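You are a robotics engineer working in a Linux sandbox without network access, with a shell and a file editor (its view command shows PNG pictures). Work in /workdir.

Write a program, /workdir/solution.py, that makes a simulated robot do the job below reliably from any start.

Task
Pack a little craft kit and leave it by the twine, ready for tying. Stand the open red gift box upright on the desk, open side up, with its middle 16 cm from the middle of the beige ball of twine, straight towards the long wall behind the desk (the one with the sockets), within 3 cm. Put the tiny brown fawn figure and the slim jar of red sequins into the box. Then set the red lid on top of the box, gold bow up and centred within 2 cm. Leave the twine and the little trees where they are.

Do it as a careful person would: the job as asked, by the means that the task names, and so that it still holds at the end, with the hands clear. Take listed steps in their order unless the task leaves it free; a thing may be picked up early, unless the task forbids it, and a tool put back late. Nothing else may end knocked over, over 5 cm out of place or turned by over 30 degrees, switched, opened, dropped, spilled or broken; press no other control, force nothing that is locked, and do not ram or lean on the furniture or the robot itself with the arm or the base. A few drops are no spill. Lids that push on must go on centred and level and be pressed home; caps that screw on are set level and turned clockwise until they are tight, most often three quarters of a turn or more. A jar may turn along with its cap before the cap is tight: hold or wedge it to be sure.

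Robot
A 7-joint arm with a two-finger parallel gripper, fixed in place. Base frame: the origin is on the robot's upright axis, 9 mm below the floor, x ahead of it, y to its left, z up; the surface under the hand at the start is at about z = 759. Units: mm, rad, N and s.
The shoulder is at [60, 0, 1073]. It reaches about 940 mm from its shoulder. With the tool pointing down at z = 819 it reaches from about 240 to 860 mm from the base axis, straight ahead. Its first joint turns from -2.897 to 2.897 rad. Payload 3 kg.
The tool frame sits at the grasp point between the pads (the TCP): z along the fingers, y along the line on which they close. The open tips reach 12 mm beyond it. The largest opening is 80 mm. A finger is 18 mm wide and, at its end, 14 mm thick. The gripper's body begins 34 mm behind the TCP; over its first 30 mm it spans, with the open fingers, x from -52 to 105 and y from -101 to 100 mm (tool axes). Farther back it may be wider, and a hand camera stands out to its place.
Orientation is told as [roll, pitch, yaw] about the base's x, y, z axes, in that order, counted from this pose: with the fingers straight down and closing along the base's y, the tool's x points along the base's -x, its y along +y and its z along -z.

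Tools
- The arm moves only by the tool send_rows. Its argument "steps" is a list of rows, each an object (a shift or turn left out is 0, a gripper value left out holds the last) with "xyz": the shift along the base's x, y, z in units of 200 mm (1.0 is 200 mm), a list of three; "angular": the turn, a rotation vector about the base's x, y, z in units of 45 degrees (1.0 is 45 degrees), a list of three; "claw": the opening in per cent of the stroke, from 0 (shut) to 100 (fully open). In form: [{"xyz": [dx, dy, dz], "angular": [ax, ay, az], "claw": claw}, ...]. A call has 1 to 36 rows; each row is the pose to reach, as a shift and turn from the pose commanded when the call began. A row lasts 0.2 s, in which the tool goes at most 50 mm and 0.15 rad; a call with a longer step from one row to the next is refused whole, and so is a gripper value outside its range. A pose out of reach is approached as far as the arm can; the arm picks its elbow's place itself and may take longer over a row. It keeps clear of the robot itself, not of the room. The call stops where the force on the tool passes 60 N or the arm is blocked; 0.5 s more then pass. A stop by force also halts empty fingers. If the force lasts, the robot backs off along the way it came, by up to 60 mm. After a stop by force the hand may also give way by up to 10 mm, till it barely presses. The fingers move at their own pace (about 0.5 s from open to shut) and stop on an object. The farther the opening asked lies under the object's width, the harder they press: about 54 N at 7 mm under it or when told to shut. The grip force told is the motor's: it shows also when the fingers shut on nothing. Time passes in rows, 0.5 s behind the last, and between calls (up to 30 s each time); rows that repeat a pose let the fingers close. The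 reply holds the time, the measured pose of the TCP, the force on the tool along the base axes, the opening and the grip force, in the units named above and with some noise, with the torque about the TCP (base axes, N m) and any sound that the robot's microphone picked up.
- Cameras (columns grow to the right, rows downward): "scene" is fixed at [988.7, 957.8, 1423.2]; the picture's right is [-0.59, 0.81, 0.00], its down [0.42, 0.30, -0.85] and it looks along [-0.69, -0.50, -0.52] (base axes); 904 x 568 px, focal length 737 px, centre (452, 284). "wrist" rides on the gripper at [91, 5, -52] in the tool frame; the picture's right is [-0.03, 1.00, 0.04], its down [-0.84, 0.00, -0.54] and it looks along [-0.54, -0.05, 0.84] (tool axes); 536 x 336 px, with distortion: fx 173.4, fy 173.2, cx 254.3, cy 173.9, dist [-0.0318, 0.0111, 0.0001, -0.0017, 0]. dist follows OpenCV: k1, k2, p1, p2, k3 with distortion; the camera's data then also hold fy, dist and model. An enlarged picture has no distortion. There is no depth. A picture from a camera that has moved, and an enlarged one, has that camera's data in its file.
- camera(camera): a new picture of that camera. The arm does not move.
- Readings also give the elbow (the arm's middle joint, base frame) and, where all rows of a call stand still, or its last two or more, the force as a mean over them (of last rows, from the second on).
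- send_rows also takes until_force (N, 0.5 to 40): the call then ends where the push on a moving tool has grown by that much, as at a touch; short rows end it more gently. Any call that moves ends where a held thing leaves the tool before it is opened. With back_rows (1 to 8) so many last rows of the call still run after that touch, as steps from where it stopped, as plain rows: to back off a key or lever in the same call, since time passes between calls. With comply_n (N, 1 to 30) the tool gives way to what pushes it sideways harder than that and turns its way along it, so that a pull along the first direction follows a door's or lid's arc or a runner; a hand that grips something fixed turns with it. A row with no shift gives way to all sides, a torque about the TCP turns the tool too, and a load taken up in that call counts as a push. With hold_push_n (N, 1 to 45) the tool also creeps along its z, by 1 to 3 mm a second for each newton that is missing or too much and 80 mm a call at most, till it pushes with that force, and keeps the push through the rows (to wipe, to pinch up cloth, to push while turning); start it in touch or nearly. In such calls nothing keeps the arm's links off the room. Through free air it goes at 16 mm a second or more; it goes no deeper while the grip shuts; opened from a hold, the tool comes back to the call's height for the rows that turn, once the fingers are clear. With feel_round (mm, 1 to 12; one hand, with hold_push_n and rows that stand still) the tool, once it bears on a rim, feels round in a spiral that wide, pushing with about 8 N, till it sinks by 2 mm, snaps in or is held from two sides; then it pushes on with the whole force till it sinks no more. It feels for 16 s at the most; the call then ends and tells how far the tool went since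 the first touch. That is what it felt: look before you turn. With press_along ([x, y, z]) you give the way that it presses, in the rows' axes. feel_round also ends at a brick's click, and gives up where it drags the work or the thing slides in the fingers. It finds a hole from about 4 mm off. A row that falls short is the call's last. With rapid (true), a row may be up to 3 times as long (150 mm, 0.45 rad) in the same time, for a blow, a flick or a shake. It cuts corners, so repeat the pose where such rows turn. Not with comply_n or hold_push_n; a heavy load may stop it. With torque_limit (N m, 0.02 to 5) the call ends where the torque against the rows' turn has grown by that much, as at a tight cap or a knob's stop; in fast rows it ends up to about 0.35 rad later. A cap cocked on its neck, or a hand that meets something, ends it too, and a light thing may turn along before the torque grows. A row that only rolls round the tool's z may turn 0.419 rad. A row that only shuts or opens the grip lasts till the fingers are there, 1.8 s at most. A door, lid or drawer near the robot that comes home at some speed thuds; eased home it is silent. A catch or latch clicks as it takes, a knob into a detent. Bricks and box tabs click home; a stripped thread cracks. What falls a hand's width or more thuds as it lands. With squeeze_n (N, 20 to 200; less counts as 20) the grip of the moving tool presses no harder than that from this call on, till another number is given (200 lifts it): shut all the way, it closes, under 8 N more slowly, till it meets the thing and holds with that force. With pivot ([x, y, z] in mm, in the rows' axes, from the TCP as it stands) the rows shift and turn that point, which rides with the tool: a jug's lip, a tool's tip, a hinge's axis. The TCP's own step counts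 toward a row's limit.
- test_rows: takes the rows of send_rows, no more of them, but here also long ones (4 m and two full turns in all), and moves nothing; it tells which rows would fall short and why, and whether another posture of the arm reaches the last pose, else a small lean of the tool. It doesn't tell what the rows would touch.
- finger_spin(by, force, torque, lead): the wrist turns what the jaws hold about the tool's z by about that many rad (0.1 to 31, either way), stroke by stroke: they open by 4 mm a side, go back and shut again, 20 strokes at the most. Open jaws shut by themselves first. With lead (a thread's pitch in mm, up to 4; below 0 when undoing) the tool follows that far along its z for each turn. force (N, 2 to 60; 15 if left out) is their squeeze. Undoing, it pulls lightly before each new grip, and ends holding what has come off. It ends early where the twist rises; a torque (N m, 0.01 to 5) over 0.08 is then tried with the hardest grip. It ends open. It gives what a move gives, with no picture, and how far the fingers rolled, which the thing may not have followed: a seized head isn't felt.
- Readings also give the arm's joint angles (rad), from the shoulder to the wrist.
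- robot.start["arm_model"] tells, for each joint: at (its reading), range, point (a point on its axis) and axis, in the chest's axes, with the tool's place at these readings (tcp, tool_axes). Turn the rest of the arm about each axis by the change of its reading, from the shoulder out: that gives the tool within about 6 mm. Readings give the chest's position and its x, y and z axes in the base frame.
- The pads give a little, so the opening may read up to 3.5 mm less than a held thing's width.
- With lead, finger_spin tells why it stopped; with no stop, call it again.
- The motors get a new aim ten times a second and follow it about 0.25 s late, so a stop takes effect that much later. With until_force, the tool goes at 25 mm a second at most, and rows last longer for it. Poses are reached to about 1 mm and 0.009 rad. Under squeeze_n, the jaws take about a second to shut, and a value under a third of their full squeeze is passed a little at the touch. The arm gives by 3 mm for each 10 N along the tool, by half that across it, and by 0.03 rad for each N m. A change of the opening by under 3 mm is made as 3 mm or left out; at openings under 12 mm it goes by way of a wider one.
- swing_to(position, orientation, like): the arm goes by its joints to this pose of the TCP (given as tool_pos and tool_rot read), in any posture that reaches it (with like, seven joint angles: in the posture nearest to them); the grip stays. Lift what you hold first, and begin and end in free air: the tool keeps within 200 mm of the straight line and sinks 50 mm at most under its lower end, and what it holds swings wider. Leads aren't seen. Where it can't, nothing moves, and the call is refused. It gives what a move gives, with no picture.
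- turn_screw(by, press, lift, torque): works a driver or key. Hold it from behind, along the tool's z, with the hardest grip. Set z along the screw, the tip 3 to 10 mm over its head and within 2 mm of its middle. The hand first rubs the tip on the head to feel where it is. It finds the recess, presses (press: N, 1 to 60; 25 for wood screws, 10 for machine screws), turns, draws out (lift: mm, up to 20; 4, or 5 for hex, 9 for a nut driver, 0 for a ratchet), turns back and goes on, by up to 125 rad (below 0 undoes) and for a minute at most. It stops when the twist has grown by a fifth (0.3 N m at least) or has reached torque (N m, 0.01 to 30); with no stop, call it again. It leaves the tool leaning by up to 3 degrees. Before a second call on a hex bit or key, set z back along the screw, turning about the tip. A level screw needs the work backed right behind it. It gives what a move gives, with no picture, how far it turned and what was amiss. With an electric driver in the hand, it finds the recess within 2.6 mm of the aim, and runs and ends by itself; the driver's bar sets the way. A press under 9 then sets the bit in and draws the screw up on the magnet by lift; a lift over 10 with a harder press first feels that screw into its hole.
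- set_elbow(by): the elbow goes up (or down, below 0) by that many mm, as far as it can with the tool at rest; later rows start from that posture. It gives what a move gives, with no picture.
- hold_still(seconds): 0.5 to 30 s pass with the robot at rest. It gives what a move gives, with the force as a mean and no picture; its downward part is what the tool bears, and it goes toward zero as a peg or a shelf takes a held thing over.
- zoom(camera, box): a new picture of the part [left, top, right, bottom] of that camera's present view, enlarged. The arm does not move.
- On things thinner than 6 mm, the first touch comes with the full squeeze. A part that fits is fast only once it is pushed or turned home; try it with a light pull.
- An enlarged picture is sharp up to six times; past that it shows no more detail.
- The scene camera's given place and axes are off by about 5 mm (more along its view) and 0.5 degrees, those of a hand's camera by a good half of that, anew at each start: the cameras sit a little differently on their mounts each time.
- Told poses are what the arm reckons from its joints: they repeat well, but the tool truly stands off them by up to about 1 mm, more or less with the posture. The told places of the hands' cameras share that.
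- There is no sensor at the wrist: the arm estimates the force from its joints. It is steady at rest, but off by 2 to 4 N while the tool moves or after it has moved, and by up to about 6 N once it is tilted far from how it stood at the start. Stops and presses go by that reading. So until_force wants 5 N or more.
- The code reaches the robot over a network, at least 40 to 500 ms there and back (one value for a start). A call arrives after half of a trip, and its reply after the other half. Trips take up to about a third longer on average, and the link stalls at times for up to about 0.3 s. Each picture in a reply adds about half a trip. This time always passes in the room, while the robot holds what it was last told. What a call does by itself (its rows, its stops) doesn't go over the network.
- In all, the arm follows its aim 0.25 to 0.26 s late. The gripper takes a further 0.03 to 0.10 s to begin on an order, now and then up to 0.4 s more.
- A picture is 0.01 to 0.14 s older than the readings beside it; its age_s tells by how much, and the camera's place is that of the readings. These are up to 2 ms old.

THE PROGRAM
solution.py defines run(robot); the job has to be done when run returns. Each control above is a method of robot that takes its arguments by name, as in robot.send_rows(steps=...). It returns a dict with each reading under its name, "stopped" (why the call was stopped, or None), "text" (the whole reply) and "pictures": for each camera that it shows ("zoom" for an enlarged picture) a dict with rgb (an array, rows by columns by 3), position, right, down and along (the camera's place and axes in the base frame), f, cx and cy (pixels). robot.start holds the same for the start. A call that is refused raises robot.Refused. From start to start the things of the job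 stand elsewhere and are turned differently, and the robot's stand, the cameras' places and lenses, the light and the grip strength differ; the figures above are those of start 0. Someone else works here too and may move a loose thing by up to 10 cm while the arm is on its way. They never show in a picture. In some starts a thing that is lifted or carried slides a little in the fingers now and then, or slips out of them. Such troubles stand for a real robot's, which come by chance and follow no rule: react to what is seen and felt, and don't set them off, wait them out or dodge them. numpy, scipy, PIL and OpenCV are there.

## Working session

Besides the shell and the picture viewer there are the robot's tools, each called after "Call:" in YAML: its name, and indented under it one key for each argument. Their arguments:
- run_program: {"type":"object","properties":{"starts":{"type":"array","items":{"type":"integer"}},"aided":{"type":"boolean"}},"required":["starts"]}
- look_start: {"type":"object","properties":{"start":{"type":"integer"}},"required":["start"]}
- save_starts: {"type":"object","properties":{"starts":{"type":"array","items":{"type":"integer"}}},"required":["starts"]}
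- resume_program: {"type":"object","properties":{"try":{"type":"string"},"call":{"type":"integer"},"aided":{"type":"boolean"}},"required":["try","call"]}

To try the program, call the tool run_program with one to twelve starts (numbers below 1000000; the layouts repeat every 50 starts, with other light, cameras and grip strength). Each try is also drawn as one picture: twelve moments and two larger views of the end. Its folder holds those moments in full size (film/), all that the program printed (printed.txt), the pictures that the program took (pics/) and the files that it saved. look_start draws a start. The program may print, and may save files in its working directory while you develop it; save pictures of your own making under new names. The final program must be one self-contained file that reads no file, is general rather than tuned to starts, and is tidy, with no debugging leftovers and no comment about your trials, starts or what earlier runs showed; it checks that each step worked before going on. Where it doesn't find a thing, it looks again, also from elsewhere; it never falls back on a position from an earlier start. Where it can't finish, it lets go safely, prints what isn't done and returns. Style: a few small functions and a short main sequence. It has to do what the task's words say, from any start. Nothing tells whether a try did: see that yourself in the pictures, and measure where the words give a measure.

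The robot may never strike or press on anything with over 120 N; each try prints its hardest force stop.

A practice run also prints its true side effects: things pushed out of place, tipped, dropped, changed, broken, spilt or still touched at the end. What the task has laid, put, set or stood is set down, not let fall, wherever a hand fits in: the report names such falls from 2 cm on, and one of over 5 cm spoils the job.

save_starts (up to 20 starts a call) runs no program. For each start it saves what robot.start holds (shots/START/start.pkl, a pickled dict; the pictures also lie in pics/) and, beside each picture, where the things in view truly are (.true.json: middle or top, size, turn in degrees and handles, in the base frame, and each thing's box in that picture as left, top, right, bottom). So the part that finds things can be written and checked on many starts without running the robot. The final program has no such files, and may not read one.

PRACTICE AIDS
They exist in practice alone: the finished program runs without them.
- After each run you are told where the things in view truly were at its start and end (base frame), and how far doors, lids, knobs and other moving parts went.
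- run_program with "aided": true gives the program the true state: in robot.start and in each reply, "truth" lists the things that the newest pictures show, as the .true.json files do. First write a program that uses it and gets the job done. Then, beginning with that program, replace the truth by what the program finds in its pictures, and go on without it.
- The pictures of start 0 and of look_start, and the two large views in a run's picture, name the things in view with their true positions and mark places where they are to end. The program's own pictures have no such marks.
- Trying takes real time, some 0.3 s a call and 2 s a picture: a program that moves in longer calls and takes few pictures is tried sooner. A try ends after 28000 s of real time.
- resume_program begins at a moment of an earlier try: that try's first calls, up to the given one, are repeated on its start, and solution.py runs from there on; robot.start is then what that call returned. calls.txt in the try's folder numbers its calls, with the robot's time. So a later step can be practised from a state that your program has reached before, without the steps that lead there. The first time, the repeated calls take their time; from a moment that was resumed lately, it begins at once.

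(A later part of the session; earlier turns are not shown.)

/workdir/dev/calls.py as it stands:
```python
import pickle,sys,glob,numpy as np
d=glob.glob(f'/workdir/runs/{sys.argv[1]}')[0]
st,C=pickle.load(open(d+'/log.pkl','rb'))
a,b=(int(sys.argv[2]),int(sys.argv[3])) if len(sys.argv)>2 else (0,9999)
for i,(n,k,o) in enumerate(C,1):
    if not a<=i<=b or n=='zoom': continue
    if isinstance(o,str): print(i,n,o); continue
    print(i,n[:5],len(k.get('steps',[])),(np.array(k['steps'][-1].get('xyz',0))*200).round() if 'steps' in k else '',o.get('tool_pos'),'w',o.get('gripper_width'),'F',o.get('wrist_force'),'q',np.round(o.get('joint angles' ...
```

```bash
cd /workdir/dev; cat p3_small.py p4_plan.py
```

```text
def best_bar(plan, weight, points, length, width):
    """The round-ended bar that stands out most in a plan: its contrast and the bar."""
    step = apart(points[0, 0], points[0, 1])
    offsets = grid(np.zeros(3), step * np.ceil((length / 2 + 8) / step), step, yaw_of(points[1, 0] - points[0, 0]))
    found = []
    for yaw in np.arange(0, np.pi, 0.1 if length > width else 4):
        beyond = np.maximum(np.abs(offsets @ heading(yaw)) - (length - width) / 2, 0)
        outside = np.hypot(beyond, offsets @ heading(yaw + QUARTER)) - width / 2
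        bar, ring = np.clip(0.5 - outside / step, 0, 1), np.clip(3.5 - np.abs(outside - 4), 0, 1)
        score = cv2.filter2D(plan, -1, bar / bar.sum() - ring / ring.sum()) * weight
        found.append((score.max(), Small(points[peak(score)], yaw, length, width)))
    return strongest(found)


def spot_fawn(views, floor, allowed):
    """The fawn's body, lying, standing or on top of something: a short tawny bar."""
    tawny = [view.tawny() for view in views]
    return strongest(best_bar(blend(views, tawny, points, 2), allowed, points, FAWN_LENGTH, FAWN_WIDTH)
                     for points in (floor + height * UP for height in (4, 16, 28)))


def spot_jar(views, floor, allowed):
    """The standing jar's cap, a grey disc over a column of crimson, or the lying jar, a bar of speckled crimson."""
    crimson = [view.crimson() for view in views]
    step, cap, axis = apart(floor[0, 0], floor[0, 1]), floor + 75 * UP, floor + JAR_WIDTH / 2 * UP
    column = np.min([ndimage.gaussian_filter(blend(views, crimson, floor + height * UP), 6 / step) for height in (12, 40)], 0)
    grey = blend(views, [ramp(np.abs(view.warm), 0.105, 0.035) for view in views], cap)
    sequins = blend(views, [view.sequins() for view in views], axis, 2)
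    return strongest([best_bar(grey, ramp(column, 0, 0.3) * allowed, cap, JAR_WIDTH, JAR_WIDTH),
                      best_bar(sequins, allowed, axis, 60, 26)])


def cap_yaw(views, jar):
    """The way in which a lying jar's grey, ribbed cap points."""
    ribbed = [ramp(np.abs(view.warm), 0.105, 0.035) * (view.texture() > 0.08) for view in views]
    log("cap", [blend(views, ribbed, grid(jar.middle + 38 * heading(yaw), 9, 1, yaw)).mean().round(2) for yaw in (jar.yaw, jar.yaw + np.pi)])
    return max(jar.yaw, jar.yaw + np.pi,
               key=lambda yaw: blend(views, ribbed, grid(jar.middle + 38 * heading(yaw), 9, 1, yaw)).mean())


# ---------------------------------------------------------------- planning a grasp

def hand_axes(yaw, lean=(0.0, 0.0, 0.0)):
    """The tool's axes with the fingers down, turned by yaw and leant along a level vector by its length."""
    return turn(np.cross(lean, UP)) @ turn(np.multiply.outer(yaw, UP)) @ FINGERS_DOWN


def handy_yaw(yaw, place, period):
    """Of the yaws that differ by the period, the one that suits the wrist best at a place."""
    easy = azimuth(place) + 0.6
    return easy + wrap(yaw - easy, period)


def hand_blocks(opening):
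    """The hand as blocks in the tool frame, each with its 2 x 2 x 2 corners."""
    def block(front, back, ys):
        return np.array([[[(x, y, z) for y in ys] for x, z in edge] for edge in (front, back)], float)

    def slab(half, z, back_half, back_z, ys):
        return block([(-half, z), (half, z)], [(-back_half, back_z), (back_half, back_z)], ys)

    finger = [(9, 12, 9, -6, (0, 15)), (9, -6, 10, -14, (6, 20)), (10, -14, 10.5, -34, (8, 26))]
    fingers = [slab(*size, side * (opening / 2 + np.array(ys))) for *size, ys in finger for side in (1, -1)]
    body = [slab(18, -34, 19, -39, (-96, 96)), slab(19, -39, 27, -105, (-102, 102))]
    bracket = block([(-53, -45), (-30, -45)], [(-53, -82), (-30, -82)], (-16, 16))
    stalk = block([(28, -90), (82, -68)], [(32, -100), (86, -78)], (-5, 5))
    camera = block([(77, -63), (97, -50)], [(90, -83), (110, -70)], (-12, 12))
    return fingers + body + [bracket, stalk, camera, slab(40, -110, 40, -148, (-90, -20))]


def hand_balls(opening, *loads):
    """The surface of the hand and of blocks that it holds, as rows of x, y, z and radius."""
    balls = [[0, 0, z, 45] for z in range(-130, -240, -25)]
    for corners in [*hand_blocks(opening), *loads]:
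        lengths = [np.linalg.norm(np.diff(corners, axis=axis), axis=-1).max() for axis in range(3)]
        points = ndimage.zoom(corners, [*(np.ceil(np.divide(lengths, 11)) + 1) / 2, 1], order=1, mode="nearest")
        points[1:-1, 1:-1, 1:-1] = np.nan
        balls += [[*point, 0] for point in points[np.isfinite(points[..., 0])]]
    return np.array(balls, np.float32)


def wrist_of(place, axes):
    """The wrist joint's place and axis for tool poses."""
    along = axes[..., 2]
    flange = place - 207 * along
    axis = unit(np.cross(along, SHOULDER - flange))
    return flange + 88 * np.cross(axis, along), axis


def posture(place, axes):
    """The joint angles, roughly, that give tool poses with the elbow up, and the span from shoulder to wrist."""
    wrist, axis = wrist_of(place, axes)
    span, way = np.linalg.norm(wrist - SHOULDER, axis=-1), unit(wrist - SHOULDER)
    upper, fore = (np.arccos(np.clip((link ** 2 + span ** 2 - other ** 2) / (2 * link * span), -1, 1)) + crank
                   for link, other, crank in ((327, 393, 0.255), (393, 327, 0.212)))
    bend = np.arccos(np.sum(axes[..., 2] * way, -1)) - fore
    twist = np.arctan2(np.sum(axis * axes[..., 0], -1), np.sum(axis * axes[..., 1], -1))
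    twist = wrap(twist + np.pi / 4) - np.pi / 4
    return [yaw_of(way), np.arccos(way[..., 2]) - upper, 0.0, upper + fore, 0.0, bend, twist], span


def overreach(place, axes, twist_range=2.65):
    """By how much tool poses lie beyond the ranges of the elbow, the wrist and the last joint."""
    (*_, bend, twist), span = posture(place, axes)
    excess = [span - 717, 260 - span, 100 * (-0.4 - bend), 100 * (np.abs(twist + np.pi / 4) - twist_range)]
    return np.maximum(excess, 0).sum(0)


def carve_heights(views, desk, floor):
    """How high things stand on a grid of the desk: up to where a view sees past them onto a bare surface."""
    plain = [view.plain().astype(np.float32) for view in views]
    heights, overhang = np.zeros(floor.shape[:2]), np.ones(floor.shape[:2], bool)
    for height in np.arange(CELL, 140, CELL):
        filled = sum(view.sample(image, floor + height * UP) for view, image in zip(views, plain)) < 0.5
        heights[filled & ((height < 30) | (heights > height - 1.5 * CELL))] = height
        overhang &= filled | (height < 100)
    heights = ndimage.grey_closing(heights, 3)
    heights[ndimage.binary_opening(overhang, iterations=8)] = np.inf
    return np.where(desk.holds(floor + 6 * desk.to_wall), heights, 0)


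class Room:
    """Distances to the wall and to what stands on a grid of the desk."""

    def __init__(self, desk, floor, heights):
        self.desk, self.origin = desk, floor[0, 0]
        solid = np.arange(0, 160, CELL) < heights[..., None]
        self.field = CELL * (ndimage.distance_transform_edt(~solid) - ndimage.distance_transform_edt(solid))

    def distance(self, points):
        cells = np.rint((points - self.origin) / CELL).astype(int)
        nearest = cells.clip(0, np.array(self.field.shape) - 1)
        things = self.field[tuple(np.moveaxis(nearest, -1, 0))] + CELL * np.abs(cells - nearest)[..., :2].max(-1)
        return np.minimum(things, (self.desk.corner - points) @ self.desk.to_wall + WALL_GAP)

    def clearance(self, place, axes, balls):
        """The least gap round the hand and wrist for each pose. The finger tips may come near the desk."""
        points = place[:, None] + balls[:, :3] @ axes.transpose(0, 2, 1)
        over_desk = (points[..., 2] - self.desk.z) * np.where(balls[:, 2] > -10, 8, 1)
        hand = np.minimum(self.distance(points), over_desk) - balls[:, 3]
        wrist, axis = wrist_of(place, axes)
        hub = np.min([self.distance(wrist + along * axis) for along in (-10, 40, 85)], 0) - 55
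        return np.minimum(hand.min(1), hub)


def plan_grasp(room, thing, opening, roll_cost):
    """The pose in reach that grips the thing squarely and deeply, with room round the hand.

    The jar is taken with the finger tips, so that it reaches far down into the box.
    """
    balls, height = hand_balls(opening), thing.middle[2] - room.desk.z
    depth = 6 if thing.width > 20 else max(13 - height, 1)

    def poses(choices):
        yaw, lean_x, lean_y, aside, beyond, along = choices.T
        axes = hand_axes(yaw, np.c_[lean_x, lean_y, 0 * yaw])
        held = thing.middle + np.outer(along, heading(thing.yaw))
        return held - np.einsum("nij,nj->ni", axes, np.c_[aside, 0 * yaw, beyond]), axes

    def merit(choices):
        place, axes = poses(choices)
        gap = room.clearance(place, axes, balls)
        off = np.einsum("ni,nij->nj", thing.middle - place, axes) - [0, 0, depth]
        lengthwise = np.abs(axes[..., 1] @ heading(thing.yaw))
        askew = lengthwise ** 2 * (thing.length - thing.width)
        too_wide = np.maximum(thing.width + lengthwise * (thing.length - thing.width) + 12 - opening, 0)
        return (np.minimum(gap, 4) + 0.4 * np.minimum(gap, 12) - 3 * (overreach(place, axes) + too_wide) - 0.25 * askew
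                - off ** 2 @ [0.06, 0.3, 0.06] * (1 + askew / 15) - roll_cost * axes[:, 2, 1] ** 2 - 8 * (1 + axes[:, 2, 2]))

    place, axes = poses(search(merit, [0, 0, 0, 0, 5, 0], [0.25, 0.15, 0.15, 3, 3, 3],
                               [7, 0.9, 0.9, 6.5, 5.5, (thing.length - thing.width) / 2]))
    gap = room.clearance(place, axes, balls)[0] - 3 * overreach(place, axes)[0]
    log("grasp gap %.1f" % gap, "mid", ((thing.middle - place[0]) @ axes[0]).round(), "lean %.0f roll %.2f along %.2f" % (np.degrees(np.arccos(-axes[0, 2, 2])), axes[0, 2, 1], abs(axes[0, :, 1] @ heading(thing.yaw))))
    edges = [thing.length * heading(thing.yaw), thing.width * heading(thing.yaw + QUARTER), height * UP]
    corners = thing.middle + (np.moveaxis(np.indices((2, 2, 2)), 0, -1) - [0.5, 0.5, 1]) @ edges
    return Grasp(place[0], axes[0], opening, gap, (corners - place[0]) @ axes[0])


def plan_lift(room, grasp, towards):
    """Two places by which a gripped thing leaves the clutter, keeping as low as it can."""
    balls = hand_balls(grasp.opening, grasp.load)
    out = grasp.place + min(apart(towards, grasp.place) - 150, 250) * heading(yaw_of(towards - grasp.place)) + 130 * UP
    for lift in (25, 45, 70, 100):
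        way = np.linspace(grasp.place + lift * UP, out, 40)
        if apart(towards, grasp.place) > 200 and room.clearance(way, np.array([grasp.axes] * 40), balls).min() > 4:
            log("lift", lift)
            return way[[0, -1]]
    return [grasp.place + 135 * UP]


def plan_release(floor, heights, box, thing, grasp):
    """The pose that brings a gripped thing as far down into the box as the hand can go.

    A round thing stays upright and goes near a side, to leave room for the next.
    """
    upright = thing.length == thing.width
    balls, held = hand_balls(grasp.opening), (thing.middle - grasp.place) @ grasp.axes
    tops = floor[..., 2] + 3 + cv2.dilate(heights, cv2.getStructuringElement(cv2.MORPH_ELLIPSE, (5, 5)))

    def poses(choices):
        yaw, lean_x, lean_y, x, y = choices.T
        axes = turn(np.outer(yaw, UP)) @ grasp.axes if upright else hand_axes(yaw, np.c_[lean_x, lean_y, 0 * yaw])
        place = at_height(box.top, thing.middle[2] - 2) + np.c_[x, y, 0 * x] @ turn(-box.yaw * UP) - axes @ held
        points = place[:, None] + balls[:, :3] @ axes.transpose(0, 2, 1)
        cells = np.rint((points - floor[0, 0]) / CELL).astype(int).clip(0, len(floor) - 1)
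        rise = np.max(tops[cells[..., 0], cells[..., 1]] + balls[:, 3] - points[..., 2], 1).clip(0)
        return place + np.outer(rise, UP), axes, rise

    def merit(choices):
        place, axes, rise = poses(choices)
        aside = np.linalg.norm(choices[:, 3:], axis=1) * (0.2 if upright else -0.05)
        return aside - rise - 3 * overreach(place + 100 * UP, axes, 2.3) + axes[..., 0] @ grasp.axes[:, 0]

    play = box.half - 0.9 * thing.length
    place, axes, rise = poses(search(merit, np.zeros(5), [0.25, 0.1, 0.1, 10, 10], [7, 0.5, 0.5, play, play]))
    log("release rise", rise.round(1), "z", axes[0, :, 2].round(2), ((place[0] + axes[0] @ held - box.top) @ turn(box.yaw * UP)).round())
    return grasp._replace(place=place[0], axes=axes[0])


def roomy_spot(room, thing, opening):
    """A place, a short free way from the thing, where the hand would have room to take it."""
    balls = hand_balls(opening)

    def merit(choices):
        yaw, lean_x, lean_y, x, y = choices.T
        axes, shift = hand_axes(yaw, np.c_[lean_x, lean_y, 0 * yaw]), np.c_[x, y, 0 * x]
        place = (thing.middle + shift - 4 * axes[..., 2]) * [1, 1, 0] + (room.desk.z + 17) * UP
        way = room.distance(thing.middle + np.linspace(0.3, 1, 6)[:, None, None] * shift).min(0)
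        return (np.minimum(room.clearance(place, axes, balls), 12) - 3 * overreach(place, axes)
                + np.minimum(way, 16) - 0.03 * np.hypot(x, y) - 0.07 * shift @ room.desk.to_wall - 8 * (1 + axes[:, 2, 2]))

    best = search(merit, np.zeros(5), [0.25, 0.15, 0.15, 15, 15], [7, 0.9, 0.9, 110, 110])[0]
    log("roomy", room.desk.local(thing.middle + [*best[3:], 0]).round(), merit(best[None]).round(1) - 16)
    return thing.middle + [*best[3:], 0]


def plan_stroke(room, thing, goal, foot, up):
    """The first and last place and the axes of a stroke that pushes a thing towards a goal with the jar's foot.

    The middle of that foot and the jar's axis are given in the tool frame.
    """
    rim = foot + turn(np.outer(np.arange(0, 2 * np.pi, 0.2), up)) @ (JAR_WIDTH / 2 * unit(np.cross(up, [0, 1, 0])))
    shaft = [[*(foot + height * up), JAR_WIDTH / 2] for height in (15, 30, 45)]
    balls = np.vstack([hand_balls(JAR_WIDTH), np.c_[rim, np.zeros(len(rim))], shaft])

    def poses(choices):
        yaw, lean_x, lean_y, course, behind, length = choices.T
        axes, way = hand_axes(yaw, np.c_[lean_x, lean_y, 0 * yaw]), heading(course)
        rims = rim @ axes.transpose(0, 2, 1)
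        place = (thing.middle - axes @ foot) * [1, 1, 0] + np.outer(room.desk.z + 1.5 - rims[..., 2].min(1), UP)
        front = rims[np.arange(len(rims)), np.einsum("nki,ni->nk", rims, way).argmax(1), 2] - rims[..., 2].min(1)
        return place - behind[:, None] * way, place + (length[:, None] - 22) * way, axes, front

    def merit(choices):
        first, last, axes, front = poses(choices)
        pushed = thing.middle + choices[:, 5:] * heading(choices[:, 3])
        gap = np.min([room.clearance(first, axes, balls), room.clearance(last, axes, balls), room.distance(pushed) - 10], 0)
        merit.dbg = gap, overreach(first, axes), front
        return (2 * np.minimum(gap, 6) - 3 * overreach(first, axes) - 0.25 * apart(pushed, goal)
                + 0.15 * np.minimum(room.distance(pushed), 40)
                - 1.5 * np.maximum(front, 1.5) + 20 * (axes @ up)[:, 2] + 0.4 * choices[:, 4])

    best = search(merit, [0, 0, 0, yaw_of(goal - thing.middle), 28, 30], [0.25, 0.15, 0.15, 0.25, 3, 10], [7, 1, 1, 1.4, 6, 14])
    first, last, axes, _ = poses(best)
    log("stroke", best[0].round(2), merit(best).round(1), np.round(merit.dbg, 1).ravel(), "tilt", np.degrees(np.arccos((axes @ up)[0, 2])).round(), "to", room.desk.local(thing.middle + best[0, 5] * heading(best[0, 3])).round())
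    if room.clearance(first, axes, balls)[0] - 3 * overreach(first, axes)[0] < -1:
        raise Setback("there is no room to push the fawn")
    return first[0], last[0], axes[0]


def plan_lid(room, lid, box):
    """The hand's axes for taking the lid by its knot, and the turn that squares it with the box, leaning only for reach."""
    balls, knot = hand_balls(40), lid.top + 14 * UP
    over_box = box.top + 70 * UP + 15 * heading(azimuth(box.top))
    plans = []
    for side, lean, quarters in itertools.product((0, np.pi), (0, 0.15, -0.15, 0.3, -0.3), range(4)):
        yaw, twist = lid.yaw + BOW_TURN + side, wrap(box.yaw - lid.yaw + quarters * QUARTER)
        axes = hand_axes(yaw, lean * heading(yaw))
        turned = turn(twist * UP) @ axes
        strain = overreach(np.array([knot, knot, over_box]), np.array([axes, turned, turned]), 2.3).sum()
        awkward = 20 * abs(lean) + abs(twist) + abs(wrap(yaw + twist - azimuth(box.top)))
        plans.append((min(room.clearance(knot[None], axes[None], balls)[0], 15) - 3 * strain - awkward, (axes, twist)))
    log("lid plan %.1f" % strongest(plans)[0], strongest(plans)[1][0][:, 2].round(2), round(strongest(plans)[1][1], 2))
    return strongest(plans)[1]
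```

```bash
cd /workdir/dev; cat p5_arm.py; cat tail.py build.py
```

```text
# ---------------------------------------------------------------- the arm

class Arm:
    """The robot and its last readings."""

    def __init__(self, robot):
        self.robot, self.mount = robot, np.zeros(6)
        self.taken_from = None    # while it holds a thing, the pose in which it took it
        self.note(robot.start)
        self.lens = View(robot.start["pictures"]["wrist"])
        self.eye, self.sight = (self.lens.eye - self.place) @ self.axes, self.lens.axes @ self.axes

    def note(self, reply):
        self.place, self.width = np.array(reply["tool_pos"], float), reply["gripper_width"]
        self.axes = Rotation.from_euler("xyz", reply["tool_rot"]).as_matrix() @ FINGERS_DOWN
        self.elbow_is_up = abs(reply["joint angles"][2]) < 0.7
        slipped = "left the tool" in (reply["stopped"] or "") and reply["grasp_force"] < 5
        if self.taken_from and (slipped or self.width < 1):
            self.taken_from = None
            raise Setback("a thing slipped out of the fingers")
        return reply["stopped"]

    def twist_to(self, axes):
        return Rotation.from_matrix(axes @ self.axes.T).as_rotvec()

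    def follow(self, places, axes, step, **options):
        """Goes straight from place to place, turning on the last stretch."""
        rows = []
        for start, end in zip([self.place, *places], places):
            twist = self.twist_to(axes) if axes is not None and end is places[-1] else np.zeros(3)
            count = min(int(max(np.linalg.norm(end - start) / step, np.linalg.norm(twist) / 0.1)) + 1, 36 - len(rows))
            rows += [dict(xyz=((start + share * (end - start) - self.place) / 200).tolist(),
                          angular=(share * twist / (np.pi / 4)).tolist()) for share in np.arange(1, count + 1) / count]
        return self.note(self.robot.send_rows(steps=rows, **options))

    def move(self, place, axes=None, step=22, via=()):
        """Goes to a pose through free air."""
        if self.follow([*via, place], axes, step) or np.linalg.norm(place - self.place) > 25:
            raise Setback("the arm did not get where it should")

    def feel(self, place, axes=None, step=5):
        """Goes slowly towards a pose until something is felt twice at one place; tells how far short it stopped."""
        for _ in range(4):
            before = self.place
            if not self.follow([place], axes, step, until_force=6) or np.linalg.norm(self.place - before) < 3:
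                break
            log("  again", (self.place - place).round(1))
        log("  feel", bool(_CALLS[-1][2]["stopped"]), (self.place - place).round(1))
        return np.linalg.norm(place - self.place)

    def swing(self, place, axes):
        """Goes to a pose by the joints, if it can with the elbow up and the wrist unwound."""
        pose = dict(position=place.tolist(), orientation=Rotation.from_matrix(axes @ FINGERS_DOWN).as_euler("xyz").tolist())
        try:
            reply = self.robot.swing_to(**pose, like=np.array(posture(place, axes)[0]).tolist())
        except self.robot.Refused:
            log("swing refused")
            reply = self.robot.swing_to(**pose)
        if self.note(reply):
            raise Setback("the arm was stopped on its way")

    def grip(self, width, squeeze=20):
        """Opens or shuts the fingers; tells their opening after that."""
        self.note(self.robot.send_rows(steps=[dict(claw=float(width / 0.8))] * 2, squeeze_n=squeeze))
        log("  grip", width, self.width)
        return self.width

    def take(self, name, squeeze=20):
        """Shuts the fingers on a thing and checks its width."""
        least, most = GRIP_WIDTHS[name]
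        if not least < self.grip(0, squeeze) < most:
            raise Setback(f"the fingers missed the {name}")
        self.taken_from = self.place, self.axes

    def shed(self, opening):
        """Lets go of a thing, and shuts the fingers again to feel that it does not cling to one."""
        self.taken_from = None
        for _ in range(4):
            self.grip(opening)
            if self.grip(0) < 1:
                break

    def view(self, target=None, half=None):
        """The hand camera's whole view, or the part within `half` of a target."""
        size = np.array(self.lens.open.shape[::-1])
        middle = margin = size / 2
        if target is not None:
            local = self.sight @ ((target - self.place) @ self.axes - self.eye)
            margin = size * min(half * self.lens.f / max(local[2], 1) / size[1], 0.5)
            middle = np.clip(self.lens.centre + self.lens.f * local[:2] / max(local[2], 1), margin, size - margin)
        box = np.r_[middle - margin, middle + margin].astype(int).tolist()
        view = View(self.robot.zoom(camera="wrist", box=box)["pictures"]["zoom"])
        view.correct(self.mount)
        for block in hand_blocks(self.width)[:7]:
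            view.hide(self.place + block.reshape(-1, 3) @ self.axes.T)
        return view

import pickle, traceback, builtins
_LOG, _CALLS = [], []
def log(*a): _LOG.append(f"[{len(_CALLS)}] " + " ".join(map(str, a)))
def print(*a): log(*a); builtins.print(*a)
class _Rec:
    def __init__(s, r):
        s.r = r; s.start = dict(r.start); s.Refused = r.Refused
        if "wrist" not in s.start["pictures"]: s.start["pictures"] = r.camera(camera="wrist")["pictures"]
    def __getattr__(s, n):
        def f(**k):
            if len(_CALLS) > 1500: raise RuntimeError("too many calls")
            try: o = getattr(s.r, n)(**k)
            except s.Refused as e:
                _CALLS.append((n, k, str(e))); raise
            _CALLS.append((n, k, o)); return o
        return f
_run = run
def run(robot):
    try: _run(_Rec(robot))
    except Exception: log(traceback.format_exc()); print(traceback.format_exc()[-120:])
    import resource, time; log("rss", resource.getrusage(0).ru_maxrss // 1024, "cpu", round(time.process_time()))
    open("log.txt", "w").write("\n".join(_LOG) + "\n")
    pickle.dump((robot.start, _CALLS), open("log.pkl", "wb"))
import glob,sys,re
src=''.join(open(f).read() for f in sorted(glob.glob('/workdir/dev/p[0-9]_*.py')))
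if 'final' in sys.argv:
    src=''.join(l for l in src.splitlines(True) if not re.match(r'\s*(log\(|\w+\.dbg =)',l))
else:
    for a in sys.argv[1:]: src+='\n'+open(a).read()
    src+=open('/workdir/dev/tail.py').read()
open('/workdir/solution.py','w').write(src)
```

```bash
cd /workdir/dev; cat p6_job.py
```

```text
# ---------------------------------------------------------------- looking round

class Bench:
    """The arm at the desk, and what has been seen there."""

    LOOKOUTS = [(30, 420), (200, 420), (370, 300), (260, 95), (150, 70), (30, 70), (30, 245), (200, 245)]
    FARTHER = [(30, 630), (30, 840), (200, 840), (200, 630), (390, 840), (390, 660), (390, 480)]

    def __init__(self, robot):
        self.arm = Arm(robot)
        self.desk = self.box = self.lid = self.twine = None
        self.packed, self.underway = {}, {}    # by name, the poses in which things are let go in the box
        self.covered, self.strokes = np.array(False), 0

    def survey(self):
        """Finds the desk and measures how the hand camera sits."""
        scene = View(self.arm.robot.camera(camera="scene")["pictures"]["scene"])
        rays = scene.ray(np.argwhere(scene.red > np.percentile(scene.red, 99))[:, ::-1])
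        red = np.median(scene.eye + rays * (ROUGH_DESK_Z + 30 - scene.eye[2]) / rays[:, 2:], 0) - 30 * UP
        self.arm.grip(80)
        views = self.overview(azimuth(red) + np.array([-0.6, -0.15, 0.3, 0.75]))
        self.desk = Desk(views, red)
        middle = self.desk.place(150, 350, 340)
        self.arm.swing(middle, hand_axes(azimuth(middle) + QUARTER))
        views.append(self.arm.view())
        self.first_views = self.close_views = self.scan(self.LOOKOUTS)
        self.arm.mount = find_mount(views + self.close_views)
        self.wide_views = views
        self.refit_desk(red)
        self.arm.mount[2] += self.desk.z - self.touch_desk()
        self.refit_desk(red)

    def refit_desk(self, inside):
        for view in self.wide_views + self.close_views:
            view.correct(self.arm.mount)
        self.desk = Desk(self.wide_views + self.close_views, inside)
        log("mount", self.arm.mount.round(3).tolist(), "desk", self.desk.z.round(1), np.degrees(self.desk.yaw).round(1))

    def bare_spot(self, views):
        """The middle of the widest bare patch of the desk within easy reach."""
        floor = grid(self.desk.place(250, self.desk.depth / 2), 480, 5)
        bare = blend(views, [view.plain() & (view.warm > 0.05) for view in views], floor) > 0.55
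        handy = np.abs(apart(floor, SHOULDER) - 560) < 200
        log("bare", (ndimage.distance_transform_edt(bare & self.desk.holds(floor)) * handy).max().round() * 5)
        return floor[peak(ndimage.distance_transform_edt(bare & self.desk.holds(floor)) * handy)]

    def touch_desk(self):
        """The desk's height, felt with the finger tips."""
        spot = self.bare_spot(self.wide_views)
        log("touch at", self.desk.local(spot).round())
        self.travel(spot + 200 * UP, hand_axes(azimuth(spot)))
        self.arm.grip(20)
        self.arm.feel(spot + 36 * UP)
        short = self.arm.feel(spot - 4 * UP, step=1.5)
        height = self.arm.place[2] - 12
        let_go(self, 20)
        if not 4 < short < 28:
            raise Setback("the desk was not felt where it was seen")
        return height

    def overview(self, azimuths):
        views = []
        for yaw in azimuths:
            self.travel(at_height(SHOULDER + 400 * heading(yaw), ROUGH_DESK_Z + 460), hand_axes(yaw))
            views.append(self.arm.view())
        return views

    def open_azimuths(self):
        return azimuth(self.desk.place(250, 0.65 * self.desk.depth)) + np.array([-0.45, 0, 0.45])

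    def in_the_open(self, place):
        """The nearest place where the hand can turn freely."""
        return place + np.maximum([-np.inf, 230, 230] - self.desk.local(place), 0) @ self.desk.axes

    def travel(self, place, axes):
        """Goes to a pose above the things on the desk; large turns and changes of posture are made well off the wall."""
        arm = self.arm
        if self.desk is None:
            return arm.swing(place, axes)
        if np.linalg.norm(arm.twist_to(axes)) < 0.6 and arm.elbow_is_up:
            arm.move(place, axes)
        if np.linalg.norm(arm.twist_to(axes)) > 0.1 or not arm.elbow_is_up:
            arm.move(self.in_the_open(arm.place))
            arm.swing(self.in_the_open(place), axes)
            arm.move(place, axes)

    def look_down(self, place):
        """Brings the camera over a place; for one far off or by the wall, the hand is turned round and leant out."""
        yaw, eye = azimuth(place), at_height(in_range(place, 310, 900), self.desk.z + 260)
        if apart(eye, SHOULDER) > 650 or self.desk.local(eye)[1] < 150:
            axes = hand_axes(yaw + 2.9, 0.55 * heading(yaw))
        else:
            axes, eye = hand_axes(yaw), eye - 50 * heading(yaw)
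        self.travel(eye - axes @ self.arm.eye, axes)

    def scan(self, lookouts):
        views = []
        for lookout in lookouts:
            self.look_down(self.desk.place(*lookout))
            views += [self.arm.view(), self.arm.view(self.desk.place(*lookout), 125)]
        return views

    def inspect(self, place, half):
        """Enlarged views of a place; near the wall, from the nearest lookout and halfway to the next two."""
        if self.desk.local(place)[1] > 280:
            return self.face(place, half)
        views, stands = [], sorted((self.desk.place(*at) for at in self.LOOKOUTS), key=lambda stand: apart(stand, place))
        for stand in stands[2::-1]:
            self.look_down((stand + stands[0]) / 2)
            views.append(self.arm.view(place, half))
        return views

    def check_box(self):
        """Counts a thing that was on its way as packed if something coloured has come onto the box's pale floor."""
        middle = at_height(self.box.top, self.desk.z + BOX_FLOOR)
        floor = grid(middle, BOX_HALF - 7, 1, self.desk.yaw + wrap(self.box.yaw - self.desk.yaw, QUARTER))
        covered = []
        for side in (45, -45):
            self.look_down(middle + side * heading(azimuth(middle) + QUARTER))
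            view = self.arm.view(middle, 110)
            rust = view.sample(view.rust, floor)
            covered.append(rust > np.percentile(rust, 40) + 0.1)
        log("gain", (covered & ~self.covered).sum((1, 2)))
        if (covered & ~self.covered).sum((1, 2)).max() > 25:
            self.packed.update(self.underway)
        self.covered, self.underway = ndimage.maximum_filter(covered, (1, 9, 9)), {}

    def box_is_in_place(self):
        """Whether a glance from where the hand is shows much of the box's rim where it was."""
        view, box = self.arm.view(self.box.top, 100), self.box
        _, falls = edge_rays(view, view.pale, *square_outline([*box.top, box.yaw, box.half], view.eye), 7)
        log("rim", (falls > 0.04).sum(1))
        return np.sum(falls > 0.04) > 42

    def face(self, place, half):
        """Two views of a place in the open, from the left and from the right."""
        views = []
        for side in (60, -60):
            stand = in_range(place, 340, 760) + side * heading(azimuth(place) + QUARTER)
            self.travel(at_height(stand, self.desk.z + 250), hand_axes(azimuth(place)))
            views.append(self.arm.view(place, half))
        return views

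    def find(self, last, spot, measure):
        """Measures a thing where it was last seen; if it is not there, looks over the desk for it."""
        try:
            return measure(spot(self.wide_views, self.desk) if last is None else last)
        except Setback as e:
            log("refind", e)
            return measure(spot(self.overview(self.open_azimuths()), self.desk))

    def find_box(self):
        self.box = self.find(self.box, spot_box, lambda box: fit_box(self.face(box.top, 115), box))
        log("box", self.box.top.round(1), np.degrees(self.box.yaw).round(1))
        return self.box

    def find_lid(self):
        self.lid = self.find(self.lid, spot_lid, lambda lid: fit_lid(self.face(lid.top, 130), lid))
        log("lid", self.lid.top.round(1), np.degrees(self.lid.yaw).round(1))
        return self.lid

    def find_goal(self):
        """Where the top of the box belongs."""
        desk = self.desk
        self.twine = self.find(self.twine, lambda views, _: spot_twine(views, desk, desk.place(300, desk.depth / 2), 480, 2.5),
                               lambda twine: spot_twine(self.face(twine, 70), desk, twine, 40, 1))
        log("twine", self.twine.round(1))
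        return at_height(self.twine + TWINE_TO_BOX * desk.to_wall, desk.z + BOX_HEIGHT)

    def examine(self, spot, rough, thing):
        """Measures a likely spot from close by. It counts for more if the first scan did not show it."""
        def patch(step):
            return grid(at_height(thing.middle, self.desk.z), 25 + thing.length / 2, step)

        before, _ = spot(self.first_views, patch(2), apart(patch(2), thing.middle) < 10)
        views = self.inspect(at_height(thing.middle, (thing.middle[2] + self.desk.z) / 2), 30 + thing.length)
        contrast, thing = spot(views, patch(0.7), apart(patch(0.7), thing.middle) < 20)
        log("cand %.2f was %.2f close %.2f" % (rough, before, contrast), self.desk.local(thing.middle).round(), np.degrees(thing.yaw).round(), thing.length)
        return contrast + 0.15 * (before < 0.4 * rough), thing

    def find_small(self, name):
        """Scans for the jar or the fawn, first by the wall, then farther out."""
        spot, sure = {"jar": (spot_jar, 0.62), "fawn": (spot_fawn, 0.44)}[name]
        desk, found, self.close_views = self.desk, [], []
        floor = grid(desk.place(300, desk.depth / 2), desk.depth / 2 + 8, 2, desk.yaw)
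        free = desk.holds(floor - 5 * desk.to_wall) & (apart(floor, self.box.top) > 60) & (apart(floor, self.twine) > 90)
        for lookouts in (self.LOOKOUTS, self.FARTHER):
            self.close_views += self.scan(lookouts)
            allowed = free & np.any([apart(floor, desk.place(*lookout)) < 165 for lookout in lookouts], 0)
            for _ in range(5):
                rough, thing = spot(self.close_views, floor, allowed)
                allowed &= apart(floor, thing.middle) > 40
                found.append(self.examine(spot, rough, thing))
                if found[-1][0] > sure:
                    return found[-1][1]
        if strongest(found)[0] < sure - 0.08:
            raise Setback(f"the {name} was not found")
        return strongest(found)[1]

    def known_heights(self, floor):
        """The heights of the box's walls, the twine and the packed things on a grid of the desk."""
        across = np.abs((floor - self.box.top) @ turn(self.box.yaw * UP))[..., :2].max(-1) - self.box.half
        heights = [BOX_HEIGHT * (np.abs(across - 1) < 2.5), 78 * (apart(floor, self.twine) < 42)]
        heights += [(place[2] + 9 - self.desk.z) * (apart(floor, place) < 24) for place, *_ in self.packed.values()]
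        return np.max(heights, 0)

    def room_round(self, thing):
        floor = grid(at_height(thing.middle, self.desk.z), 200, CELL)
        heights = carve_heights(self.wide_views + self.close_views, self.desk, floor)
        heights[apart(floor, thing.middle) < thing.length / 2 + 7] = 0
        return Room(self.desk, floor, np.maximum(heights, self.known_heights(floor)))


# ---------------------------------------------------------------- the steps

def carry_box(bench, box, goal):
    """Takes the box by a wall, carries it low past the twine and sets it down square to the desk."""
    arm, desk = bench.arm, bench.desk
    twist = wrap(desk.yaw - box.yaw, QUARTER)
    normal = max(heading(box.yaw + QUARTER * np.arange(4)),
                 key=lambda normal: min(apart(box.top + 85 * normal, bench.twine), 90) - normal @ heading(azimuth(box.top)))
    yaw = handy_yaw(yaw_of(normal) + QUARTER, box.top, np.pi)
    wall = (box.half + 1) * normal - 22 * UP
    bench.travel(box.top + wall + 60 * UP, hand_axes(yaw))
    arm.grip(26)
    if arm.feel(box.top + wall) > 8:
        raise Setback("the fingers did not pass the box's wall")
    arm.take("box", 25)
    abreast = box.top + (goal - box.top) @ desk.to_wall * desk.to_wall
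    lift = 40 if (box.top - bench.twine) @ desk.to_wall > 0 and desk.local(box.top)[1] > desk.local(goal)[1] - 20 else 95
    for middle, turned in ((box.top, 0), (abreast, 0), (goal, twist)):
        arm.move(middle + turn(turned * UP) @ wall + lift * UP, hand_axes(yaw + turned))
    arm.feel(arm.place - (lift + 5) * UP)
    bench.box = Square(goal, box.yaw + twist, box.half)
    let_go(bench, 20)


def let_go(bench, opening):
    """Opens the fingers and rises clear of everything."""
    arm = bench.arm
    arm.taken_from = None
    arm.grip(opening)
    arm.move(at_height(arm.place, max(bench.desk.z + 180, arm.place[2])))
    arm.grip(80)


def place_box(bench):
    """Sees to it that the box stands at its place, and tells that place."""
    goal = bench.find_goal()
    if apart(bench.find_box().top, goal) > 12:
        carry_box(bench, bench.box, goal)
        if apart(bench.find_box().top, goal) > 12:
            raise Setback("the box is not at its place")
    return goal


def lower_hand(bench, place, axes, opening=None):
    """Comes in from the open and feels straight down to a pose among the things; tells how far short it stopped."""
    arm, above = bench.arm, place + 135 * UP
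    bench.travel(bench.in_the_open(above), axes)
    if opening:
        arm.grip(opening)
    arm.move(above + 20 * UP - 25 * bench.desk.to_wall)
    arm.feel(above, axes)
    arm.feel(place + 20 * UP, axes)
    return arm.feel(place, axes)


def take(bench, name, grasp):
    """Grips the jar or the fawn; for a thing that lies flat, the finger tips go right down to the desk."""
    if lower_hand(bench, grasp.place, grasp.axes, grasp.opening) > 11:
        raise Setback(f"the hand met something on its way to the {name}")
    if np.min(grasp.place[2] + hand_balls(grasp.opening)[:, :3] @ grasp.axes[2]) < bench.desk.z + 2.5:
        bench.arm.feel(grasp.place - 4 * UP, grasp.axes, 1)
    bench.arm.take(name)


def stow(bench, name, release):
    """Brings the thing in the hand down into the box, lets it go and looks that it is there."""
    arm = bench.arm
    bench.travel(release.place + 125 * UP, release.axes)
    if not bench.box_is_in_place():
        raise Setback("the box has been moved")
    if arm.feel(release.place, release.axes) > 25:
        raise Setback(f"the {name} did not go into the box")
    bench.underway = {name: release._replace(place=arm.place)}
    if name == "fawn":
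        arm.shed(release.opening)
    let_go(bench, release.opening)
    bench.check_box()
    if name not in bench.packed:
        raise Setback(f"the {name} is not to be seen in the box")


def pack(bench, name, thing, room, grasp):
    if grasp.gap < -4:
        raise Setback(f"the hand has no room to take the {name}")
    floor = grid(at_height(bench.box.top, bench.desk.z), 200, CELL)
    release = plan_release(floor, bench.known_heights(floor), bench.box, thing, grasp)
    *via, out = plan_lift(room, grasp, release.place)
    take(bench, name, grasp)
    bench.underway = {name: release}
    bench.arm.move(out, via=via)
    stow(bench, name, release)


def right_jar(bench, jar, room):
    """Takes a lying jar to the bare desk; if the hand has room to grip it aslant by its cap end, it is stood up there."""
    arm, spot = bench.arm, bench.bare_spot(bench.overview(bench.open_azimuths()))
    yaw, across = cap_yaw(bench.inspect(jar.middle, 90), jar), azimuth(spot) + QUARTER
    place, axes = jar.middle + 28 * heading(yaw) + 3 * UP, hand_axes(yaw, -np.pi / 4 * heading(yaw))
    gap = room.clearance(place[None], axes[None], hand_balls(JAR_OPENING))[0] - overreach(place, axes)
    log("slant gap %.1f" % gap, bench.desk.local(spot).round())
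    if gap > 0:
        grasp, down = Grasp(place, axes, JAR_OPENING, gap, None), hand_axes(across, np.pi / 4 * heading(across))
    else:
        grasp = plan_grasp(room, jar, JAR_OPENING, 150)
        down = turn((across - yaw) * UP) @ grasp.axes
    take(bench, "jar", grasp)
    arm.move(arm.place + 150 * UP)
    bench.travel(spot + 190 * UP, down)
    arm.feel(spot + 10 * UP, down)
    let_go(bench, JAR_OPENING)


def pack_jar(bench):
    place_box(bench)
    for moves_left in (2, 1, 0):
        if "jar" in bench.packed:
            break
        jar = bench.find_small("jar")
        room = bench.room_round(jar)
        if jar.length > jar.width and moves_left:
            right_jar(bench, jar, room)
        else:
            pack(bench, "jar", jar, room, plan_grasp(room, jar, JAR_OPENING, 150))


def rake(bench, room, fawn):
    """Borrows the jar from the box to push the fawn a little way towards where the hand can take it."""
    arm, grasp = bench.arm, bench.packed["jar"]
    foot = (at_height(grasp.place, bench.desk.z + BOX_FLOOR) - grasp.place) @ grasp.axes
    first, last, axes = plan_stroke(room, fawn, roomy_spot(room, fawn, min(FAWN_OPENINGS)), foot, UP @ grasp.axes)
    take(bench, "jar", grasp)
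    bench.underway, bench.covered = {"jar": bench.packed.pop("jar")}, np.array(False)
    arm.move(grasp.place + 130 * UP)
    if lower_hand(bench, first, axes) < 6:
        arm.feel(last, axes, 3)
    back = arm.place + 5 * unit(first - last) + 5 * UP
    arm.move(back + 130 * UP, via=[back])
    stow(bench, "jar", grasp)


def pack_fawn(bench):
    pack_jar(bench)
    while "fawn" not in bench.packed:
        fawn = bench.find_small("fawn")
        room = bench.room_round(fawn)
        grasp = max((plan_grasp(room, fawn, opening, 12) for opening in FAWN_OPENINGS), key=lambda grasp: min(grasp.gap, 2))
        if bench.strokes < STROKES and grasp.gap < 1 - bench.strokes / 2:
            bench.strokes += 1
            rake(bench, room, fawn)
        else:
            pack(bench, "fawn", fawn, room, grasp)


def grip_knot(bench, top, axes):
    """Feels down onto the bow in the middle of the lid's top and grips its knot."""
    arm, knot = bench.arm, top + 10 * axes[:, 2] * [1, 1, 0]
    bench.travel(at_height(knot, bench.desk.z + 190), axes)
    arm.grip(40)
    if not 2 < arm.feel(knot + 2 * UP, axes) < 19:
        raise Setback("the fingers missed the lid")
    arm.move(arm.place + 2 * UP)
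    arm.take("lid", 30)


def lay_lid_flat(bench, lid):
    """Takes a lid that has come to lie askew and lays it on the bare desk."""
    arm, spot = bench.arm, bench.bare_spot(bench.overview(bench.open_azimuths()))
    yaw = handy_yaw(lid.yaw + BOW_TURN, lid.top, np.pi)
    grip_knot(bench, lid.top + 20 * np.cross(lid.tilt, UP), turn(lid.tilt) @ hand_axes(yaw))
    arm.move(at_height(arm.place, bench.desk.z + 190))
    bench.travel(spot + 190 * UP, hand_axes(yaw))
    arm.feel(spot + 30 * UP)
    bench.lid = lid._replace(top=spot + LID_HEIGHT * UP)
    let_go(bench, 40)


def fetch_lid(bench, lid, box):
    """Brings the lid round the twine; tells the middle of its mouth in the tool frame and the axes that square it."""
    arm, top = bench.arm, at_height(lid.top, bench.desk.z + LID_HEIGHT)
    floor = grid(at_height(top, bench.desk.z), 200, CELL)
    axes, twist = plan_lid(Room(bench.desk, floor, bench.known_heights(floor)), lid, box)
    grip_knot(bench, top, axes)
    hang = turn(twist * UP) @ (arm.place - top)
    arm.move(arm.place + 130 * UP)
    bench.travel(at_height(bench.twine - 125 * bench.desk.axes[0], arm.place[2]), turn(twist * UP) @ axes)
    held = fit_held_lid(arm.view(), Square(arm.place - hang, lid.yaw + twist, LID_HALF))
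    log("held", (held.top - arm.place + hang).round(1), np.degrees(held.yaw - lid.yaw - twist).round(1), np.round(held.half, 1))
    mouth = (at_height(held.top, arm.place[2] - hang[2] - LID_HEIGHT) - arm.place) @ arm.axes
    return mouth, turn(wrap(box.yaw - held.yaw, QUARTER) * UP) @ arm.axes


def seat_lid(bench, box, mouth, level):
    """Hooks one corner of the tilted lid over the box, nudges the box into it, levels the lid and presses it home."""
    arm = bench.arm
    corner = min(heading(box.yaw + QUARTER * np.arange(0.5, 4)), key=lambda way: way @ bench.desk.axes[:2].sum(0))
    bench.travel(box.top + 8 * corner + 33 * UP - level @ mouth, level)
    for aside, height, tilt in ((8, 25, 0.17), (8, 5, 0.17), (-6, 5, 0.17), (-9, -3, 0), (-9, -36, 0)):
        axes = turn(tilt * np.cross(UP, corner)) @ level
        short = arm.feel(box.top + aside * corner + height * UP - axes @ mouth, axes, 3)
    if not 3 < short < 16:
        raise Setback("the lid did not go on")


def close_box(bench):
    if not any(lies_level(bench.find_lid(), bench.desk.z + LID_HEIGHT) for _ in range(2)):
        lay_lid_flat(bench, bench.lid)
    goal = place_box(bench)
    seat_lid(bench, bench.box, *fetch_lid(bench, bench.find_lid(), bench.box))
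    bench.lid = bench.lid._replace(top=bench.box.top)
    let_go(bench, 40)
    lid = bench.find_lid()
    log("closed", (lid.top - goal).round(1))
    if not lies_level(lid, goal[2] + 2) or apart(lid.top, goal) > 25:
        raise Setback("the lid does not sit on the box at its place")


def recover(bench):
    """Puts back what the hand still holds and brings the hand up."""
    arm = bench.arm
    if arm.taken_from:
        place, axes = arm.taken_from
        arm.move(at_height(arm.place, max(arm.place[2], place[2] + 140)), step=15)
        bench.travel(place + 140 * UP, axes)
        arm.feel(place, axes)
    if bench.desk:
        let_go(bench, min(arm.width + 14, 80))
    if bench.underway:
        bench.check_box()


STEPS = [("look over the desk", Bench.survey), ("stand the box by the twine", place_box),
         ("put the jar into the box", pack_jar), ("put the fawn into the box", pack_fawn),
         ("set the lid on the box", close_box)]


def attempt(bench, step):
    """Does a step; after a setback, frees the hand and tries anew. Tells whether it worked."""
    for tried in range(TRIES):
        try:
            if tried:
                recover(bench)
            step(bench)
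            return True
        except (Setback, bench.arm.robot.Refused) as setback:
            print(f"Setback: {setback}.")
    return False


def run(robot):
    bench = Bench(robot)
    for index, (_, step) in enumerate(STEPS):
        if not attempt(bench, step):
            attempt(bench, recover)
            print("Not done: " + "; ".join(name for name, _ in STEPS[index:]) + ".")
            return
    print("The kit is packed.")
```

```bash
cd /workdir/dev; ls ../runs | tail -4; sed -n '1,400p' ../runs/039_start115/log.txt | awk -F'[][]' '$2>=575' | cut -c1-170 | head -70; python3 calls.py 039_start115 615 626 2>&1 | cut -c1-220 | head -40
```

```text
038_start65
039_start108
039_start115
039_start65
[612] cand 0.29 was 0.00 close 0.42 [161.  58.   4.] 23.0 21.0
[612] grasp gap 6.7 mid [-1. -0. 10.] lean 5 roll -0.01 along 0.75
[612] grasp gap 6.7 mid [ 0. -0. 10.] lean 6 roll -0.02 along 0.78
[612] release rise [55.8] z [ 0.09  0.06 -0.99] [ -5.  -3. -40.]
[616]   grip 42.0 42.3
[618]   feel False [ 0.2 -0.1  0.4]
[619]   feel False [ 0.3 -0.2 -0.5]
[620]   feel False [-0.3  0.1  0.4]
[621]   feel True [ 0.1 -0.2  3.2]
[622]   grip 0 15.7
[623] Setback: a thing slipped out of the fingers.
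[624]   grip 14.0 14.0
[626]   grip 80 80.1
[632] gain [0 0]
[638] twine [573.7 613.5 818.3]
[642] box [458.3 725.9 841.1] 45.6
[678] cand 0.06 was 0.05 close 0.00 [196. 121.   4.] 46.0 21.0
[684] cand 0.06 was 0.01 close 0.12 [325. 429.   4.] 132.0 21.0
[688] cand 0.06 was 0.01 close 0.17 [102. 292.   4.] 57.0 21.0
[696] cand 0.05 was 0.00 close 0.11 [371. 206.  28.] 52.0 21.0
[702] cand 0.03 was 0.00 close 0.10 [342. 368.   4.] 126.0 21.0
[731] cand 0.05 was 0.00 close 0.00 [398. 536.   4.] 46.0 21.0
[735] cand 0.05 was 0.02 close 0.13 [325. 430.   4.] 132.0 21.0
[739] cand 0.03 was 0.00 close 0.00 [537. 548.  16.] 143.0 21.0
[743] cand 0.03 was 0.01 close 0.08 [264. 407.   4.] 126.0 21.0
[747] cand 0.03 was 0.00 close 0.01 [384. 543.  16.] 143.0 21.0
[747] Setback: the fawn was not found.
[748]   grip 80 80.1
[750]   grip 80 80.1
[754] twine [573.7 614.5 816.8]
[758] box [457.9 725.8 841.3] 45.6
[794] cand 0.06 was 0.05 close 0.00 [196. 121.   4.] 46.0 21.0
[800] cand 0.06 was 0.01 close 0.17 [102. 292.   4.] 57.0 21.0
[804] cand 0.05 was 0.01 close 0.13 [325. 429.   4.] 132.0 21.0
[808] cand 0.04 was 0.00 close 0.08 [343. 368.   4.] 132.0 21.0
[812] cand 0.02 was 0.00 close 0.00 [365. 424.   4.] 97.0 21.0
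[841] cand 0.06 was 0.00 close 0.00 [399. 535.   4.] 46.0 21.0
[845] cand 0.04 was 0.02 close 0.11 [325. 429.   4.] 132.0 21.0
[849] cand 0.04 was 0.00 close 0.01 [389. 542.   4.] 143.0 21.0
[853] cand 0.03 was 0.01 close 0.07 [264. 407.   4.] 126.0 21.0
[857] cand 0.03 was 0.00 close 0.00 [530. 565.  28.] 143.0 21.0
[857] Setback: the fawn was not found.
[858]   grip 80 80.1
[860]   grip 80 80.1
[864] twine [573.7 614.5 816.8]
[868] box [457.8 725.3 842. ] 45.6
[904] cand 0.06 was 0.05 close 0.00 [198. 121.   4.] 46.0 21.0
[910] cand 0.05 was 0.01 close 0.17 [102. 292.   4.] 57.0 21.0
[914] cand 0.05 was 0.01 close 0.11 [326. 430.   4.] 132.0 21.0
[918] cand 0.03 was 0.00 close 0.08 [342. 368.   4.] 126.0 21.0
[922] cand 0.03 was 0.03 close 0.00 [102. 388.   4.] 0.0 21.0
[951] cand 0.06 was 0.00 close 0.00 [396. 540.  16.] 46.0 21.0
[955] cand 0.05 was 0.00 close 0.01 [530. 565.  28.] 143.0 21.0
[959] cand 0.04 was 0.02 close 0.12 [325. 429.   4.] 132.0 21.0
[963] cand 0.04 was 0.00 close 0.01 [388. 541.   4.] 138.0 21.0
[967] cand 0.03 was 0.01 close 0.08 [264. 406.   4.] 126.0 21.0
[967] Setback: the fawn was not found.
[968]   grip 80 80.1
[970]   grip 80 80.1
[974] twine [573.7 613.5 818.3]
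[978] box [458.3 725.6 841.4] 45.6
[1014] cand 0.06 was 0.01 close 0.12 [325. 430.   4.] 132.0 21.0
[1018] cand 0.05 was 0.01 close 0.17 [102. 292.   4.] 57.0 21.0
[1026] cand 0.05 was 0.05 close 0.00 [196. 121.   4.] 46.0 21.0
[1032] cand 0.03 was 0.00 close 0.08 [343. 368.   4.] 126.0 21.0
[1036] cand 0.03 was 0.03 close 0.00 [102. 388.   4.] 0.0 21.0
[1065] cand 0.05 was 0.02 close 0.14 [326. 430.   4.] 132.0 21.0
[1069] cand 0.05 was 0.00 close 0.00 [529. 546.  28.] 138.0 21.0
[1073] cand 0.05 was 0.00 close 0.00 [400. 539.   4.] 23.0 21.0
[1077] cand 0.03 was 0.01 close 0.08 [264. 407.   4.] 126.0 21.0
615 send_ 1 [0. 0. 0.] [85.4, 681.8, 973.4] w 80.1 F [0.3, 0.2, -0.3] q [1.5, 0.5, 0.1, 1.7, 0.1, 0.9, -1.2] 
616 send_ 2 0 [85.5, 681.8, 973.3] w 42.3 F [0.3, 0.4, -0.3] q [1.5, 0.5, 0.1, 1.7, 0.1, 0.9, -1.2] 
617 send_ 8 [-105.  101.  -61.] [-20.4, 782.4, 912.7] w 42.3 F [0.5, 0.2, -0.2] q [1.6, 0.9, 0.1, 1.1, 0.0, 1.1, -1.0] 
618 send_ 7 [-17.  18. -20.] [-37.3, 800.1, 892.8] w 42.3 F [0.7, -0.4, -0.5] q [1.6, 1.1, 0.1, 0.9, -0.0, 1.2, -1.0] 
619 send_ 24 [  -0.    0. -115.] [-37.2, 800.0, 776.9] w 42.3 F [-0.2, -0.1, -0.2] q [1.6, 1.3, 0.1, 0.8, -0.0, 1.0, -1.0] 
620 send_ 4 [ -0.   0. -19.] [-37.8, 800.3, 757.8] w 42.3 F [0.5, -0.7, 1.0] q [1.6, 1.4, 0.1, 0.7, -0.0, 1.0, -1.0] 
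621 send_ 5 [ 0. -0. -4.] [-37.4, 800.0, 756.6] w 42.3 F [0.4, -1.6, 1.1] q [1.6, 1.4, 0.1, 0.7, -0.0, 1.0, -1.0] stopped in row 5: the force on the tool changed by
622 send_ 2 0 [-37.5, 800.0, 756.7] w 15.7 F [0.6, -0.8, -0.6] q [1.6, 1.3, 0.1, 0.7, -0.0, 1.0, -1.0] 
623 send_ 7 [ -0.   0. 136.] [-37.4, 800.6, 892.8] w 0.0 F [0.3, 0.0, -0.7] q [1.6, 1.1, 0.1, 0.8, -0.0, 1.2, -1.0] stopped in row 7: the held thing left the tool; th
624 send_ 2 0 [-37.5, 800.7, 892.6] w 14.0 F [0.4, 0.1, -1.0] q [1.6, 1.1, 0.1, 0.8, -0.0, 1.2, -1.0] 
625 send_ 2 [ 0.  0. 31.] [-37.5, 800.4, 923.0] w 14.0 F [0.8, -0.2, -0.7] q [1.6, 1.1, 0.1, 0.8, -0.0, 1.2, -1.0] 
626 send_ 2 0 [-37.6, 800.4, 923.5] w 80.1 F [0.6, -0.2, -0.5] q [1.6, 1.1, 0.1, 0.8, -0.0, 1.2, -1.0] 
```

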